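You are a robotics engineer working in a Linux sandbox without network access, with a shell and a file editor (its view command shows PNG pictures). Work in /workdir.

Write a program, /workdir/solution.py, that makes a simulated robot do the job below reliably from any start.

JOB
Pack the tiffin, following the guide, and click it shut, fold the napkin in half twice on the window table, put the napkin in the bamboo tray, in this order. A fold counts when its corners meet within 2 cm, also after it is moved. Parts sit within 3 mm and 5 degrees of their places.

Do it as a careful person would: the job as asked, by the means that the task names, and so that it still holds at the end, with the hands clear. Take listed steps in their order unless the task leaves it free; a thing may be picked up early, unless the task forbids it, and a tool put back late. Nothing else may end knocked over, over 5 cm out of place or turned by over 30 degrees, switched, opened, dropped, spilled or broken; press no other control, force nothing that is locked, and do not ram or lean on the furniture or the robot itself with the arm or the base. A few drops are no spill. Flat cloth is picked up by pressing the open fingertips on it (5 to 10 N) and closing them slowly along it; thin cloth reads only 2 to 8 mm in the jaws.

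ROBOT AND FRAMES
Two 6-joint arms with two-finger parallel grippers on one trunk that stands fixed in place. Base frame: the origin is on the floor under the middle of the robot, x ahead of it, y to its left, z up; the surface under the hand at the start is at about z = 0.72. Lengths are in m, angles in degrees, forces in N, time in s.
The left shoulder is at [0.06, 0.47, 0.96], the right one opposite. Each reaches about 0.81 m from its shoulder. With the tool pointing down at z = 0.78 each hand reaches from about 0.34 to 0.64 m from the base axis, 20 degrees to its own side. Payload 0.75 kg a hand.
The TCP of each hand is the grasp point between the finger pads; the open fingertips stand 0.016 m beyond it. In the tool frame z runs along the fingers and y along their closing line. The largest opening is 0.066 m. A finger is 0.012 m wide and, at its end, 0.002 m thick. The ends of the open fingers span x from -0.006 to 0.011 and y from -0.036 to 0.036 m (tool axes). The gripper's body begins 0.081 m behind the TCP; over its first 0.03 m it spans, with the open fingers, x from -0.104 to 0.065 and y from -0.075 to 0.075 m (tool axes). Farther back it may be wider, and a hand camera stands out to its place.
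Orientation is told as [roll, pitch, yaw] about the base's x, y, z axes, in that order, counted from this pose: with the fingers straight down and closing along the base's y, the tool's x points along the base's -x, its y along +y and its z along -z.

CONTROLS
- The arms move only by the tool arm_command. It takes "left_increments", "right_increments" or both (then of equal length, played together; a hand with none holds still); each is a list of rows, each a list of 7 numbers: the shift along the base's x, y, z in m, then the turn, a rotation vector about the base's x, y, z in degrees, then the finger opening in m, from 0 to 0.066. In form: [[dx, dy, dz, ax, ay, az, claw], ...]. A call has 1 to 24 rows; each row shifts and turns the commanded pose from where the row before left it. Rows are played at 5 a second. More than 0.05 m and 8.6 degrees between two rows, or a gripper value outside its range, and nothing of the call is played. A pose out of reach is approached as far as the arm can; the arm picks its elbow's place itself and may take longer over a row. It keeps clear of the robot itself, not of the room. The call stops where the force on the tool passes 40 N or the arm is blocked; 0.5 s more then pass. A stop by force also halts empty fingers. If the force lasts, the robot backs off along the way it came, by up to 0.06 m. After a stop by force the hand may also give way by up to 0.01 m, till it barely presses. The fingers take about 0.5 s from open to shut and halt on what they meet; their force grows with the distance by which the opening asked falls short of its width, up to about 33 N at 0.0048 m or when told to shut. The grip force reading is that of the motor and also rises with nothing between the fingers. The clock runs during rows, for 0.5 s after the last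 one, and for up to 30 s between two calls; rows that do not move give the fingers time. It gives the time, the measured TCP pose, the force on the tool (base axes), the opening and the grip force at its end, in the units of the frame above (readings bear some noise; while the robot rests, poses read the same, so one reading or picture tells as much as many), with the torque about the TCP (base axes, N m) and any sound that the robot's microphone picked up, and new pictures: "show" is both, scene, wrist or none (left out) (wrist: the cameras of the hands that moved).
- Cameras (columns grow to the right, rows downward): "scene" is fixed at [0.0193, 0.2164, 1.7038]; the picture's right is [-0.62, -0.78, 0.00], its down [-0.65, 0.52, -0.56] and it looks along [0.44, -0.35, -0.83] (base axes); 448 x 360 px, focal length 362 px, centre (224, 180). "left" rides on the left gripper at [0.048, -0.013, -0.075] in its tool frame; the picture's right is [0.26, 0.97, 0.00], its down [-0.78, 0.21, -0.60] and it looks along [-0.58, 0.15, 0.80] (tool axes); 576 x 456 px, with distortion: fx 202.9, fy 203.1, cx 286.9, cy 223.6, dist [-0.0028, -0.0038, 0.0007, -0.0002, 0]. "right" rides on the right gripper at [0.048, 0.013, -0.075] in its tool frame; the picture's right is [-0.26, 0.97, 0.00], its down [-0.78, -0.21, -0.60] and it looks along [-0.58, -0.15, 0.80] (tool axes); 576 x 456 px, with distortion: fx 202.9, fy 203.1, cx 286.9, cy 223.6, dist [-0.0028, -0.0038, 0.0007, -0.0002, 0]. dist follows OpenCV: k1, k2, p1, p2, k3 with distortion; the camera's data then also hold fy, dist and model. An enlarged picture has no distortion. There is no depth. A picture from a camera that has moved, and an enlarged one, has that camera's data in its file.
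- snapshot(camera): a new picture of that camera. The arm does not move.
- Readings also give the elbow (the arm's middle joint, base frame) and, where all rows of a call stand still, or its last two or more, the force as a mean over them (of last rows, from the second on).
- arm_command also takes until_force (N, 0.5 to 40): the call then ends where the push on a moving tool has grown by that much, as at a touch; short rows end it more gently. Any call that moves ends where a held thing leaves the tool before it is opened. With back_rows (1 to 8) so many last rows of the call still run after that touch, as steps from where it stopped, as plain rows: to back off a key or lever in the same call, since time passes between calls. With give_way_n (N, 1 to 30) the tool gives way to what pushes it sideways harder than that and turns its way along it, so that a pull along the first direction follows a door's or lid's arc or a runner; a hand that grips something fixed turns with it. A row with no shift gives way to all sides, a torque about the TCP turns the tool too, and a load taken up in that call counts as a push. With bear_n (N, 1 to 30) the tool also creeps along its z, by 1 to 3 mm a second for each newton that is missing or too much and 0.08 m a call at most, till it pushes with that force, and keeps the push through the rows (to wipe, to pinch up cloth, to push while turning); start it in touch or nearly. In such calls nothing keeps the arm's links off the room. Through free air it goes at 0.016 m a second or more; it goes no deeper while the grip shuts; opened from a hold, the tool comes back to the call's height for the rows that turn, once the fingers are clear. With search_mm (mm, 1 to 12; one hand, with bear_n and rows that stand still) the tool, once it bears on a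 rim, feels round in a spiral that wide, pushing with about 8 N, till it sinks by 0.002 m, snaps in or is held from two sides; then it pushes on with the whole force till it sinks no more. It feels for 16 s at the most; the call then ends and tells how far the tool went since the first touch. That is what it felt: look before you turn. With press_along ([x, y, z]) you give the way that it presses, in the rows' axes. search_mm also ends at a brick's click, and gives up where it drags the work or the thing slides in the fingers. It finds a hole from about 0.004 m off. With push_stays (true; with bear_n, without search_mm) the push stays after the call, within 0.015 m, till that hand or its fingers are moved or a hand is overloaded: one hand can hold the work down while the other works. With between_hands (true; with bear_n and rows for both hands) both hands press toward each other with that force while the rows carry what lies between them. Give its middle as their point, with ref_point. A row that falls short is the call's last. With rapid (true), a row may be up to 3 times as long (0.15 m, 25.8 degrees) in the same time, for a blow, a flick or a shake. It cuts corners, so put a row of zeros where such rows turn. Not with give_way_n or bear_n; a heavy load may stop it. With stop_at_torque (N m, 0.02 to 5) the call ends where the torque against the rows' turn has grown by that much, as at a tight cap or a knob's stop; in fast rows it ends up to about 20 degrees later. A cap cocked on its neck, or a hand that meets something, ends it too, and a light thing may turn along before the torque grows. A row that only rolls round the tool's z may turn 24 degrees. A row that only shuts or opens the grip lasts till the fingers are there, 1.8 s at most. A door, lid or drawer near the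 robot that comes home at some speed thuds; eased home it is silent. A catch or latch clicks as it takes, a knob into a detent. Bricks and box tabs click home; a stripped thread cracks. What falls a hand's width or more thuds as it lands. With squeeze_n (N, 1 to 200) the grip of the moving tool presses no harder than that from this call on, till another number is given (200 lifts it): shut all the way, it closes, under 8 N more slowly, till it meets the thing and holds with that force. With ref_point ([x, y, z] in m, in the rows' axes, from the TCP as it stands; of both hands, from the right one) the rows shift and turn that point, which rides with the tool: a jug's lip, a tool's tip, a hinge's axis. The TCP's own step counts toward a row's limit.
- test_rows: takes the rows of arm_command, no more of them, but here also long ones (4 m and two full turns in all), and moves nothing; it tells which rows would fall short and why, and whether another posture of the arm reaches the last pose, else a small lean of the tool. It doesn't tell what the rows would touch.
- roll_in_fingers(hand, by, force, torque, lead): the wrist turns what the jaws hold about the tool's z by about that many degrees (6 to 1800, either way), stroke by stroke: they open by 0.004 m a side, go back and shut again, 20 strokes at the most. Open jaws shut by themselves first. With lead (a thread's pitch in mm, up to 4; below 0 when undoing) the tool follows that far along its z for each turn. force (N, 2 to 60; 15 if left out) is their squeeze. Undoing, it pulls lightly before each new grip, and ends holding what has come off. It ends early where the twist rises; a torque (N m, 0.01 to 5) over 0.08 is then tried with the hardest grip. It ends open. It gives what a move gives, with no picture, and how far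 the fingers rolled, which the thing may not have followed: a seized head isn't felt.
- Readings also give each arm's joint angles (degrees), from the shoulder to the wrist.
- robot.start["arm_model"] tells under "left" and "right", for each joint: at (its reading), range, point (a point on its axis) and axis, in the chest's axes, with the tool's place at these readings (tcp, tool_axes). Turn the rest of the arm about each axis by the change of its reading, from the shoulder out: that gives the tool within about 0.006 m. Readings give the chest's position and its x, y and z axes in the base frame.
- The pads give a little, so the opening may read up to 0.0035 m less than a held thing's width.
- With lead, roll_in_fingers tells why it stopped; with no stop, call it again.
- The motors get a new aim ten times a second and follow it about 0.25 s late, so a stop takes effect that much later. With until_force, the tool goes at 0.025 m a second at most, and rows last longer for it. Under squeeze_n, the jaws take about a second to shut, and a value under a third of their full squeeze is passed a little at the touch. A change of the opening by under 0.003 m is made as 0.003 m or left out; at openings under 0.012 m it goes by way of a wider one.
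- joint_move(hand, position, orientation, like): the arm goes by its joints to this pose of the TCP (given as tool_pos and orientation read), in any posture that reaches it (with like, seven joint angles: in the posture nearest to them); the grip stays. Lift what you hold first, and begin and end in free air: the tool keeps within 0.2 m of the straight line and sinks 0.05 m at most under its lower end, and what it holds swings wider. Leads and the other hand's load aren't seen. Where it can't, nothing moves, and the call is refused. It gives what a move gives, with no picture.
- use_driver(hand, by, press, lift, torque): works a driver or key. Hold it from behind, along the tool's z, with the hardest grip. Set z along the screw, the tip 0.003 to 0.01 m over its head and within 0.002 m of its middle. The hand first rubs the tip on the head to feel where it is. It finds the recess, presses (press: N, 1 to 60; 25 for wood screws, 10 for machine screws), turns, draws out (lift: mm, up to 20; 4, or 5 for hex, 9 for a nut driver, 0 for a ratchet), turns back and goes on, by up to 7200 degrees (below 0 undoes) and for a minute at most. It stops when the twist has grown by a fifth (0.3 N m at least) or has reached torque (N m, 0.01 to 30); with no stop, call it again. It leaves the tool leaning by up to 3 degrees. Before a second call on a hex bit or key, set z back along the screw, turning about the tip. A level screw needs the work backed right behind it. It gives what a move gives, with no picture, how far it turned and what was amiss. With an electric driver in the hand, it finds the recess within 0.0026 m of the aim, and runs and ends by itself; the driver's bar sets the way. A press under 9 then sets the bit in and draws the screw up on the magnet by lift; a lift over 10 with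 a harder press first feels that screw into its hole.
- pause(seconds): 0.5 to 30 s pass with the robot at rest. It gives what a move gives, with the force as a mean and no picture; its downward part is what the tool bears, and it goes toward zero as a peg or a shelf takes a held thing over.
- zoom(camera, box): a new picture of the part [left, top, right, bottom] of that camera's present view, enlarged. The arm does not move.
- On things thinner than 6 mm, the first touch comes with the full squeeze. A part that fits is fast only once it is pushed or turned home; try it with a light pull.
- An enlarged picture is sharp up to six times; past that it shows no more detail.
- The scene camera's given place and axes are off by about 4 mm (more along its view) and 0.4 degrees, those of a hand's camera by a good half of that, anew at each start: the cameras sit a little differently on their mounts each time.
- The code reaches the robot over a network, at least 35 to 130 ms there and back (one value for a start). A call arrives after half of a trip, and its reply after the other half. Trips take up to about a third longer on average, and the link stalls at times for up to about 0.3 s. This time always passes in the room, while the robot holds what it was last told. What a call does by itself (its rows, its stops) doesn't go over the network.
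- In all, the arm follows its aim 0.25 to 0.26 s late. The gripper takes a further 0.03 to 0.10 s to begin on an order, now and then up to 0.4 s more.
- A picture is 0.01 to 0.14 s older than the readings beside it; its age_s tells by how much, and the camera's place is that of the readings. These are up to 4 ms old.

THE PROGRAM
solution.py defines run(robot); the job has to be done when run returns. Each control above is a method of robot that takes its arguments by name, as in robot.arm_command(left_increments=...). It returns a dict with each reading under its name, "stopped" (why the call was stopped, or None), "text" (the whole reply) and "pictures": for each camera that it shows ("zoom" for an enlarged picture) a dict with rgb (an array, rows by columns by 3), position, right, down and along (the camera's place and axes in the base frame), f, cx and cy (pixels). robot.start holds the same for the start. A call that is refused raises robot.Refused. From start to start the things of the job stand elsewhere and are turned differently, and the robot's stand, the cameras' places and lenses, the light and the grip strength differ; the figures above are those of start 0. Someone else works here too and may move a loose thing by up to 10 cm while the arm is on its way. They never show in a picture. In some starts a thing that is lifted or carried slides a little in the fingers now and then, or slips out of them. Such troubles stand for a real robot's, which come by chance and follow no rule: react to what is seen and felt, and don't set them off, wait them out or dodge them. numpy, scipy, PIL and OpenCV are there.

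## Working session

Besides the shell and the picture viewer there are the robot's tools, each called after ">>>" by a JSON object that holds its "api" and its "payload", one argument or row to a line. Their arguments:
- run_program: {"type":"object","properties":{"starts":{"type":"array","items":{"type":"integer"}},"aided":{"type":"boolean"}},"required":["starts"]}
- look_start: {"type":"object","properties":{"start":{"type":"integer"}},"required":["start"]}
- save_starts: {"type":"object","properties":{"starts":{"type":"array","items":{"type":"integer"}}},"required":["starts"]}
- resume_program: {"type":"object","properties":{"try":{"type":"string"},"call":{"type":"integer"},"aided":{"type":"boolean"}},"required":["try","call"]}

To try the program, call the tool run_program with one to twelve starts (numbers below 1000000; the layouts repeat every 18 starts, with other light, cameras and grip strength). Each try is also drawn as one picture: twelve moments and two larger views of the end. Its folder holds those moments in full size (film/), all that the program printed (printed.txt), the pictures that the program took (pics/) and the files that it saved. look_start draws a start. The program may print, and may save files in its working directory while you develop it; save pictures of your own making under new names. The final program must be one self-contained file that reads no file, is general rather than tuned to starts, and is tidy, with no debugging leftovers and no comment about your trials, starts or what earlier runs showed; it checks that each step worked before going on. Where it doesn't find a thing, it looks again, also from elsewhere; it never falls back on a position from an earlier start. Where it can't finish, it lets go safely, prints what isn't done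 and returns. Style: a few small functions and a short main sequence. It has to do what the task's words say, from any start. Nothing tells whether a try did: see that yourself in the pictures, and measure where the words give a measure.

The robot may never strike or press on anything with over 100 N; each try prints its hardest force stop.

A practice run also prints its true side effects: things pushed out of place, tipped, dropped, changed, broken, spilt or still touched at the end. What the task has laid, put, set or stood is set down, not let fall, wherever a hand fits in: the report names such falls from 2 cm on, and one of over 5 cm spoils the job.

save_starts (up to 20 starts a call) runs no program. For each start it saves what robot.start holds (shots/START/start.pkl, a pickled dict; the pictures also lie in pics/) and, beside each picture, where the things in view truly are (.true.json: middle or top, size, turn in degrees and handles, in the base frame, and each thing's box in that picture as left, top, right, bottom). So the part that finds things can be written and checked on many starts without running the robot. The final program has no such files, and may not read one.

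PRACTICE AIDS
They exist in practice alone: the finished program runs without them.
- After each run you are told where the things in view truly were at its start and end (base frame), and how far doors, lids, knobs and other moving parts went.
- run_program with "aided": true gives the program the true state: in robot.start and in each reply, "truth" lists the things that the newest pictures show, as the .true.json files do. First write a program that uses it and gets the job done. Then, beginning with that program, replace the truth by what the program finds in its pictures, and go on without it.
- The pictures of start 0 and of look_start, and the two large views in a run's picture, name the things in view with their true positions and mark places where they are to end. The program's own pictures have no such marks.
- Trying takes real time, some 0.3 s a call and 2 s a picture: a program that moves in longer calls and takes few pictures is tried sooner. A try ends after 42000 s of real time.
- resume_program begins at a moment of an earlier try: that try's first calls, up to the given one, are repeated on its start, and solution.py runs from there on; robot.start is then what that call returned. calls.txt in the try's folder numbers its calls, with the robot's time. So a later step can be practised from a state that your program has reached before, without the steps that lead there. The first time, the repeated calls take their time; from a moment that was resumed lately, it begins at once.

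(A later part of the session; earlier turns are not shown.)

>>> {"api": "run_program", "payload": {
  "starts": [5,11,18,19,23,28],
  "aided": true
}}

```text
start 5: the program ran to its end; ended at 256 s after 163 calls; force stops 0; side effects: tf napkin is still touched; picture: runs/121_start5/film.png
truly, at the start (base frame, m): yellow rice tin middle [0.549, -0.444, 0.752], turned -105.0 degrees; roti roll middle [0.294, -0.465, 0.739], turned 0.0 degrees; roti roll middle [0.353, -0.445, 0.739], turned -95.0 degrees; roti roll middle [0.414, -0.465, 0.739], turned 0.0 degrees; laddoo sweet middle [0.514, -0.217, 0.747], turned 164.0 degrees; laddoo sweet middle [0.501, -0.33, 0.747], turned -90.0 degrees; laddoo sweet middle [0.569, -0.255, 0.747], turned -90.0 degrees; laddoo sweet middle [0.599, -0.312, 0.747], turned -76.0 degrees; red tiffin tin middle [0.335, -0.602, 0.752], turned -90.0 degrees; green tiffin tin middle [0.42, -0.728, 0.755], turned -90.0 degrees; tiffin lid middle [0.52, -0.615, 0.744], turned -90.0 degrees; napkin middle [0.371, 0.098, 0.72], its own corners [[0.254, 0.249, 0.721], [0.221, -0.009, 0.721], [0.481, -0.046, 0.721], [0.514, 0.212, 0.722]], 100% lying open; window table top [0.605, -0.45, 0.72], turned -90.0 degrees; tray top [0.367, -0.292, 0.733], turned -90.0 degrees; bamboo tray middle [0.367, -0.292, 0.739], turned -90.0 degrees; blue board middle [0.435, -0.49, 0.724], turned -90.0 degrees
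truly, at the end (base frame, m): yellow rice tin middle [0.549, -0.444, 0.752], turned -105.0 degrees; roti roll middle [0.294, -0.465, 0.739], turned 0.0 degrees; roti roll middle [0.353, -0.445, 0.739], turned -95.0 degrees; roti roll middle [0.414, -0.465, 0.739], turned 0.0 degrees; laddoo sweet middle [0.514, -0.217, 0.747], turned 164.0 degrees; laddoo sweet middle [0.501, -0.33, 0.747], turned -90.0 degrees; laddoo sweet middle [0.569, -0.255, 0.747], turned -90.0 degrees; laddoo sweet middle [0.599, -0.312, 0.747], turned -76.0 degrees; red tiffin tin middle [0.335, -0.602, 0.752], turned -90.0 degrees; green tiffin tin middle [0.42, -0.728, 0.755], turned -90.0 degrees; tiffin lid middle [0.52, -0.615, 0.744], turned -90.0 degrees; napkin middle [0.408, 0.054, 0.724], its own corners [[0.423, 0.175, 0.745], [0.514, -0.034, 0.721], [0.516, -0.034, 0.722], [0.422, 0.171, 0.747]], 49% lying open; window table top [0.605, -0.45, 0.72], turned -90.0 degrees; tray top [0.367, -0.292, 0.733], turned -90.0 degrees; bamboo tray middle [0.367, -0.292, 0.739], turned -90.0 degrees
near 0.220 box [377,102] [258,256] -7 l-1r+1 w 2.2 2.6 <l-0,35> <r-1,35> hang [-3,-6] 
  F1 [[0,-3],[-2,3]]
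box [417,12] [131,259] -159 table 300 1.0 15 slid [-6,3] [[0,-3],[-3,3]] face 1.9 [[-1,-4],[-1,3]] back -60 [[-3,-3],[1,3]] end 6   !! t=245.0 ['right hand out of reach, approached as far as the arm can: row 1 (row 1: joint 2 at its end (1 is at the shoul']
MISHAP the napkin's edge is not in the fingers
TROUBLE stop

start 11: the program ran to its end; ended at 261 s after 180 calls; force stops 0; side effects: none; picture: runs/121_start11/film.png
truly, at the start (base frame, m): yellow rice tin middle [0.526, -0.451, 0.752], turned -93.0 degrees; roti roll middle [0.298, -0.412, 0.739], turned 3.0 degrees; roti roll middle [0.35, -0.441, 0.739], turned -3.0 degrees; roti roll middle [0.411, -0.468, 0.739], turned -149.0 degrees; laddoo sweet middle [0.513, -0.22, 0.747], turned 91.0 degrees; laddoo sweet middle [0.508, -0.284, 0.747], turned -31.0 degrees; laddoo sweet middle [0.577, -0.244, 0.747], turned -93.0 degrees; laddoo sweet middle [0.572, -0.319, 0.747], turned -93.0 degrees; red tiffin tin middle [0.323, -0.577, 0.752], turned -93.0 degrees; green tiffin tin middle [0.401, -0.708, 0.755], turned -93.0 degrees; tiffin lid middle [0.507, -0.601, 0.744], turned -93.0 degrees; napkin middle [0.433, 0.131, 0.72], its own corners [[0.308, 0.275, 0.721], [0.289, 0.016, 0.721], [0.551, -0.006, 0.721], [0.57, 0.253, 0.722]], 100% lying open; window table top [0.605, -0.45, 0.72], turned -90.0 degrees; tray top [0.373, -0.269, 0.733], turned -93.0 degrees; blue board middle [0.429, -0.471, 0.724], turned -93.0 degrees; bamboo tray middle [0.373, -0.269, 0.739], turned -93.0 degrees
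truly, at the end (base frame, m): yellow rice tin middle [0.526, -0.451, 0.752], turned -93.0 degrees; roti roll middle [0.298, -0.412, 0.739], turned 3.0 degrees; roti roll middle [0.35, -0.441, 0.739], turned -3.0 degrees; roti roll middle [0.411, -0.468, 0.739], turned -149.0 degrees; laddoo sweet middle [0.513, -0.22, 0.747], turned 91.0 degrees; laddoo sweet middle [0.508, -0.284, 0.747], turned -31.0 degrees; laddoo sweet middle [0.577, -0.244, 0.747], turned -93.0 degrees; laddoo sweet middle [0.572, -0.319, 0.747], turned -93.0 degrees; red tiffin tin middle [0.323, -0.577, 0.752], turned -93.0 degrees; green tiffin tin middle [0.401, -0.708, 0.755], turned -93.0 degrees; tiffin lid middle [0.507, -0.601, 0.744], turned -93.0 degrees; napkin middle [0.348, 0.19, 0.722], its own corners [[0.406, 0.324, 0.719], [0.418, 0.067, 0.721], [0.421, 0.071, 0.721], [0.401, 0.324, 0.721]], 53% lying open; window table top [0.605, -0.45, 0.72], turned -90.0 degrees; tray top [0.373, -0.269, 0.733], turned -93.0 degrees; bamboo tray middle [0.373, -0.269, 0.739], turned -93.0 degrees; blue board middle [0.429, -0.471, 0.724], turned -93.0 degrees
near 0.212 box [440,128] [260,260] -5 l-3r-2 l+3 l+4 l+4 w 1.9 2.1 <l+0,32> <r-1,32> hang [-1,-11] 
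  F1 [[-1,-5],[-3,3]]
box [417,10] [132,261] -160 table 295 0.0 19 slid [-5,7] [[-1,-4],[-4,3]] slid [-5,7] [[0,-4],[-3,3]] slid [-3,8] [[0,-5],[-4,3]] MISHAP the napkin does not slide to the table's edge
TROUBLE stop

start 18: the program ran to its end; ended at 260 s after 165 calls; force stops 0; side effects: tf napkin is still touched; picture: runs/121_start18/film.png
truly, at the start (base frame, m): yellow rice tin middle [0.53, -0.465, 0.752], turned -90.0 degrees; roti roll middle [0.294, -0.465, 0.739], turned 0.0 degrees; roti roll middle [0.437, -0.562, 0.739], turned -176.0 degrees; roti roll middle [0.414, -0.465, 0.739], turned 0.0 degrees; laddoo sweet middle [0.501, -0.255, 0.747], turned -90.0 degrees; laddoo sweet middle [0.496, -0.31, 0.747], turned 172.0 degrees; laddoo sweet middle [0.563, -0.206, 0.747], turned -82.0 degrees; laddoo sweet middle [0.587, -0.339, 0.747], turned 156.0 degrees; red tiffin tin middle [0.335, -0.602, 0.752], turned -90.0 degrees; green tiffin tin middle [0.42, -0.728, 0.755], turned -90.0 degrees; tiffin lid middle [0.52, -0.615, 0.744], turned -90.0 degrees; napkin middle [0.421, 0.065, 0.72], its own corners [[0.334, 0.235, 0.721], [0.253, -0.012, 0.721], [0.502, -0.097, 0.721], [0.582, 0.15, 0.722]], 100% lying open; tray top [0.367, -0.292, 0.733], turned -90.0 degrees; bamboo tray middle [0.367, -0.292, 0.739], turned -90.0 degrees; blue board middle [0.435, -0.49, 0.724], turned -90.0 degrees
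truly, at the end (base frame, m): yellow rice tin middle [0.53, -0.465, 0.752], turned -90.0 degrees; roti roll middle [0.294, -0.465, 0.739], turned 0.0 degrees; roti roll middle [0.437, -0.562, 0.739], turned -176.0 degrees; roti roll middle [0.414, -0.465, 0.739], turned 0.0 degrees; laddoo sweet middle [0.501, -0.255, 0.747], turned -90.0 degrees; laddoo sweet middle [0.496, -0.31, 0.747], turned 172.0 degrees; laddoo sweet middle [0.563, -0.206, 0.747], turned -82.0 degrees; laddoo sweet middle [0.587, -0.339, 0.747], turned 156.0 degrees; red tiffin tin middle [0.335, -0.602, 0.752], turned -90.0 degrees; green tiffin tin middle [0.42, -0.728, 0.755], turned -90.0 degrees; tiffin lid middle [0.52, -0.615, 0.744], turned -90.0 degrees; napkin middle [0.417, 0.059, 0.724], its own corners [[0.426, 0.179, 0.747], [0.527, -0.025, 0.721], [0.528, -0.024, 0.722], [0.425, 0.177, 0.748]], 50% lying open; tray top [0.367, -0.292, 0.733], turned -90.0 degrees; bamboo tray middle [0.367, -0.292, 0.739], turned -90.0 degrees
near 0.212 box [424,64] [256,258] -19 l-0r+1 w 3.3 3.0 <l+0,33> <r-0,33> hang [-2,-13] 
  F1 [[0,-3],[1,3]]
box [418,9] [132,270] -160 table 298 0.0 14 slid [-8,3] [[1,-3],[1,3]] face 2.0 [[2,-2],[0,3]] back -60 [[1,-3],[2,3]] end 8 MISHAP the napkin's edge is not in the fingers
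TROUBLE stop

start 19: the program ran to its end; ended at 449 s after 320 calls; force stops 0; side effects: none; picture: runs/121_start19/film.png
truly, at the start (base frame, m): yellow rice tin middle [0.578, -0.411, 0.752], turned -90.0 degrees; roti roll middle [0.342, -0.412, 0.739], turned 0.0 degrees; roti roll middle [0.402, -0.412, 0.739], turned 0.0 degrees; roti roll middle [0.455, -0.423, 0.739], turned 15.0 degrees; laddoo sweet middle [0.549, -0.202, 0.747], turned -90.0 degrees; laddoo sweet middle [0.549, -0.277, 0.747], turned -90.0 degrees; laddoo sweet middle [0.625, -0.17, 0.747], turned -158.0 degrees; laddoo sweet middle [0.641, -0.254, 0.747], turned -134.0 degrees; red tiffin tin middle [0.383, -0.549, 0.752], turned -90.0 degrees; green tiffin tin middle [0.469, -0.675, 0.755], turned -90.0 degrees; tiffin lid middle [0.568, -0.562, 0.744], turned -90.0 degrees; napkin middle [0.452, 0.172, 0.72], its own corners [[0.339, 0.326, 0.721], [0.299, 0.069, 0.721], [0.558, 0.025, 0.721], [0.598, 0.282, 0.722]], 100% lying open; window table top [0.655, -0.4, 0.72], turned -90.0 degrees; tray top [0.415, -0.239, 0.733], turned -90.0 degrees; bamboo tray middle [0.415, -0.239, 0.739], turned -90.0 degrees; blue board middle [0.483, -0.437, 0.724], turned -90.0 degrees
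truly, at the end (base frame, m): yellow rice tin middle [0.578, -0.411, 0.752], turned -90.0 degrees; roti roll middle [0.342, -0.412, 0.739], turned 0.0 degrees; roti roll middle [0.402, -0.412, 0.739], turned 0.0 degrees; roti roll middle [0.455, -0.423, 0.739], turned 15.0 degrees; laddoo sweet middle [0.549, -0.202, 0.747], turned -90.0 degrees; laddoo sweet middle [0.549, -0.277, 0.747], turned -90.0 degrees; laddoo sweet middle [0.625, -0.17, 0.747], turned -158.0 degrees; laddoo sweet middle [0.641, -0.254, 0.747], turned -134.0 degrees; red tiffin tin middle [0.383, -0.549, 0.752], turned -90.0 degrees; green tiffin tin middle [0.469, -0.675, 0.755], turned -90.0 degrees; tiffin lid middle [0.568, -0.562, 0.744], turned -90.0 degrees; napkin middle [0.42, -0.234, 0.737], its own corners [[0.361, -0.166, 0.735], [0.366, -0.172, 0.734], [0.363, -0.171, 0.734], [0.375, -0.16, 0.737]], 26% lying open; window table top [0.655, -0.4, 0.72], turned -90.0 degrees; tray top [0.415, -0.239, 0.733], turned -90.0 degrees; bamboo tray middle [0.415, -0.239, 0.739], turned -90.0 degrees; blue board middle [0.483, -0.437, 0.724], turned -90.0 degrees
near 0.267 box [452,172] [260,255] -9 box [437,81] [256,259] -12 l-3r-1 l-1 w 2.1 2.9 <l-0,34> <r-1,33> hang [-3,-6] 
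  F1 [[-1,-6],[-2,4]]
box [418,9] [134,268] -159 table 351 0.5 12 slid [-11,8] [[-1,-5],[-2,3]] slid [-1,3] [[-2,-5],[-2,3]] face 2.1 [[-1,-6],[-1,3]] back -60 [[-4,-5],[1,3]] end 7   !! t=314.3 ['right hand out of reach, approached as far as the arm can: row 1 (row 1: joint 2 at its end (1 is at the shoul']
Rw 1.9 far [444,173] -55 moved [0,-1] b20 set [[-20,8,15],[-16,0,17],[-1,-2,-1],[1,2,0]] up [[6,-2,0],[14,-10,1],[-2,-1,-1],[2,1,0]] 
  F2 [[6,0,1],[14,-10,1],[-1,-2,-1],[1,2,0]] MAX 17 t=354
box [360,169] [134,127] 38 turned 17 box [382,4] [137,131] 175 w 2.5 TRAY MAX 17 [-49,72,-4] t=444

start 23: the program ran to its end; ended at 394 s after 278 calls; force stops 0; side effects: none; picture: runs/121_start23/film.png
truly, at the start (base frame, m): yellow rice tin middle [0.549, -0.444, 0.752], turned -105.0 degrees; roti roll middle [0.294, -0.465, 0.739], turned 0.0 degrees; roti roll middle [0.353, -0.445, 0.739], turned -95.0 degrees; roti roll middle [0.414, -0.465, 0.739], turned 0.0 degrees; laddoo sweet middle [0.514, -0.217, 0.747], turned 164.0 degrees; laddoo sweet middle [0.501, -0.33, 0.747], turned -90.0 degrees; laddoo sweet middle [0.569, -0.255, 0.747], turned -90.0 degrees; laddoo sweet middle [0.599, -0.312, 0.747], turned -76.0 degrees; red tiffin tin middle [0.335, -0.602, 0.752], turned -90.0 degrees; green tiffin tin middle [0.42, -0.728, 0.755], turned -90.0 degrees; tiffin lid middle [0.52, -0.615, 0.744], turned -90.0 degrees; napkin middle [0.371, 0.098, 0.72], its own corners [[0.254, 0.249, 0.721], [0.221, -0.009, 0.721], [0.481, -0.046, 0.721], [0.514, 0.212, 0.722]], 100% lying open; window table top [0.605, -0.45, 0.72], turned -90.0 degrees; tray top [0.367, -0.292, 0.733], turned -90.0 degrees; bamboo tray middle [0.367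, -0.292, 0.739], turned -90.0 degrees; blue board middle [0.435, -0.49, 0.724], turned -90.0 degrees
truly, at the end (base frame, m): yellow rice tin middle [0.549, -0.444, 0.752], turned -105.0 degrees; roti roll middle [0.294, -0.465, 0.739], turned 0.0 degrees; roti roll middle [0.353, -0.445, 0.739], turned -95.0 degrees; roti roll middle [0.414, -0.465, 0.739], turned 0.0 degrees; laddoo sweet middle [0.514, -0.217, 0.747], turned 164.0 degrees; laddoo sweet middle [0.501, -0.33, 0.747], turned -90.0 degrees; laddoo sweet middle [0.569, -0.255, 0.747], turned -90.0 degrees; laddoo sweet middle [0.599, -0.312, 0.747], turned -76.0 degrees; red tiffin tin middle [0.335, -0.602, 0.752], turned -90.0 degrees; green tiffin tin middle [0.42, -0.728, 0.755], turned -90.0 degrees; tiffin lid middle [0.52, -0.615, 0.744], turned -90.0 degrees; napkin middle [0.363, -0.287, 0.737], its own corners [[0.292, -0.239, 0.741], [0.302, -0.232, 0.734], [0.3, -0.231, 0.735], [0.307, -0.217, 0.734]], 27% lying open; window table top [0.605, -0.45, 0.72], turned -90.0 degrees; tray top [0.367, -0.292, 0.733], turned -90.0 degrees; bamboo tray middle [0.367, -0.292, 0.739], turned -90.0 degrees; blue board middle [0.435, -0.49, 0.724], turned -90.0 degrees
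near 0.220 box [378,103] [258,256] -7 l-3r+0 l+2 w 1.6 2.0 <l-0,36> <r-0,33> hang [-3,-7] 
  F1 [[-1,-3],[0,2]]
box [417,14] [132,259] -159 table 302 0.5 17 slid [-8,3] [[0,-2],[-1,2]] face 2.4 [[-2,-3],[-1,2]] back -60 [[-3,-2],[0,2]] end 3 Rw 3.2 far [419,166] -68 moved [2,1] b19 set [[-20,4,15],[-16,0,16],[-2,-1,-1],[2,1,0]] up [[8,-5,14],[16,-9,-1],[-2,-1,-1],[2,1,0]] 
  F2 [[14,-7,0],[20,-8,-1],[-2,-1,-1],[2,1,0]] MAX 23 t=295
box [341,193] [132,128] 20 turned 23 box [374,7] [134,129] 180 w 2.4 TRAY MAX 28 [-67,62,-3] t=389

start 28: the program ran to its end; ended at 397 s after 263 calls; force stops 0; side effects: none; picture: runs/121_start28/film.png
truly, at the start (base frame, m): yellow rice tin middle [0.535, -0.452, 0.752], turned -88.0 degrees; roti roll middle [0.299, -0.459, 0.739], turned 2.0 degrees; roti roll middle [0.359, -0.457, 0.739], turned 2.0 degrees; roti roll middle [0.406, -0.439, 0.739], turned 9.0 degrees; laddoo sweet middle [0.5, -0.243, 0.747], turned -88.0 degrees; laddoo sweet middle [0.512, -0.302, 0.747], turned 120.0 degrees; laddoo sweet middle [0.584, -0.214, 0.747], turned -130.0 degrees; laddoo sweet middle [0.574, -0.297, 0.747], turned 79.0 degrees; red tiffin tin middle [0.343, -0.595, 0.752], turned -88.0 degrees; green tiffin tin middle [0.432, -0.718, 0.755], turned -88.0 degrees; tiffin lid middle [0.529, -0.603, 0.744], turned -88.0 degrees; napkin middle [0.437, 0.136, 0.72], its own corners [[0.295, 0.264, 0.721], [0.307, 0.004, 0.721], [0.57, 0.013, 0.721], [0.558, 0.272, 0.722]], 100% lying open; tray top [0.367, -0.284, 0.733], turned -88.0 degrees; blue board middle [0.44, -0.48, 0.724], turned -88.0 degrees; bamboo tray middle [0.367, -0.284, 0.739], turned -88.0 degrees
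truly, at the end (base frame, m): yellow rice tin middle [0.535, -0.452, 0.752], turned -88.0 degrees; roti roll middle [0.299, -0.459, 0.739], turned 2.0 degrees; roti roll middle [0.359, -0.457, 0.739], turned 2.0 degrees; roti roll middle [0.406, -0.439, 0.739], turned 9.0 degrees; laddoo sweet middle [0.5, -0.243, 0.747], turned -88.0 degrees; laddoo sweet middle [0.512, -0.302, 0.747], turned 120.0 degrees; laddoo sweet middle [0.584, -0.214, 0.747], turned -130.0 degrees; laddoo sweet middle [0.574, -0.297, 0.747], turned 79.0 degrees; red tiffin tin middle [0.343, -0.595, 0.752], turned -88.0 degrees; green tiffin tin middle [0.432, -0.718, 0.755], turned -88.0 degrees; tiffin lid middle [0.529, -0.603, 0.744], turned -88.0 degrees; napkin middle [0.372, -0.277, 0.736], its own corners [[0.309, -0.224, 0.737], [0.321, -0.204, 0.734], [0.319, -0.203, 0.735], [0.319, -0.215, 0.736]], 28% lying open; tray top [0.367, -0.284, 0.733], turned -88.0 degrees; bamboo tray middle [0.367, -0.284, 0.739], turned -88.0 degrees; blue board middle [0.44, -0.48, 0.724], turned -88.0 degrees
near 0.219 box [442,130] [260,259] 2 l-2r+2 w 2.7 2.9 <l-0,33> <r+0,32> hang [-2,-6] 
  F1 [[0,-3],[-2,2]]
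box [415,12] [131,261] -158 table 293 0.0 16 slid [-6,3] [[0,-3],[-2,1]] face 2.2 [[0,-4],[-1,2]] back -60 [[-2,-3],[0,2]] end 7 Rw 2.0 far [421,159] -68 moved [2,-1] b20 set [[-23,6,12],[-17,2,15],[-1,-1,-1],[1,1,0]] up [[-8,1,3],[1,-3,1],[-1,-1,-1],[1,1,0]] 
  F2 [[-6,1,2],[1,-2,1],[-1,-2,-1],[1,2,0]] MAX 8 t=294
box [340,184] [132,136] 25 turned 9 box [363,1] [133,134] 172 w 2.4 TRAY MAX 24 [-50,72,-3] t=392
```

```bash
cd /workdir; python3 - <<'E'
import cv2,numpy as np
rows=[]
T=lambda s,i:cv2.imread(f'runs/121_start{s}/m.png')[224*(i//5):224*(i//5+1),280*(i%5):280*(i%5+1)]
for s in (19,23,28): rows.append(np.hstack([T(s,i) for i in (2,4,6,7,8)]))
from vc import bycall
def last(s,k):
    L=list(bycall(f'121_start{s}').values()); return cv2.resize(np.ascontiguousarray(L[k]['pic']['rgb'][20:360,75:500,::-1]),(280,224))
rows.append(np.hstack([last(5,-2),last(5,-1),last(18,-2),last(18,-1),T(28,1)]))
cv2.imwrite('v/a.png',np.vstack(rows))
E
```

```text
(no output)
```

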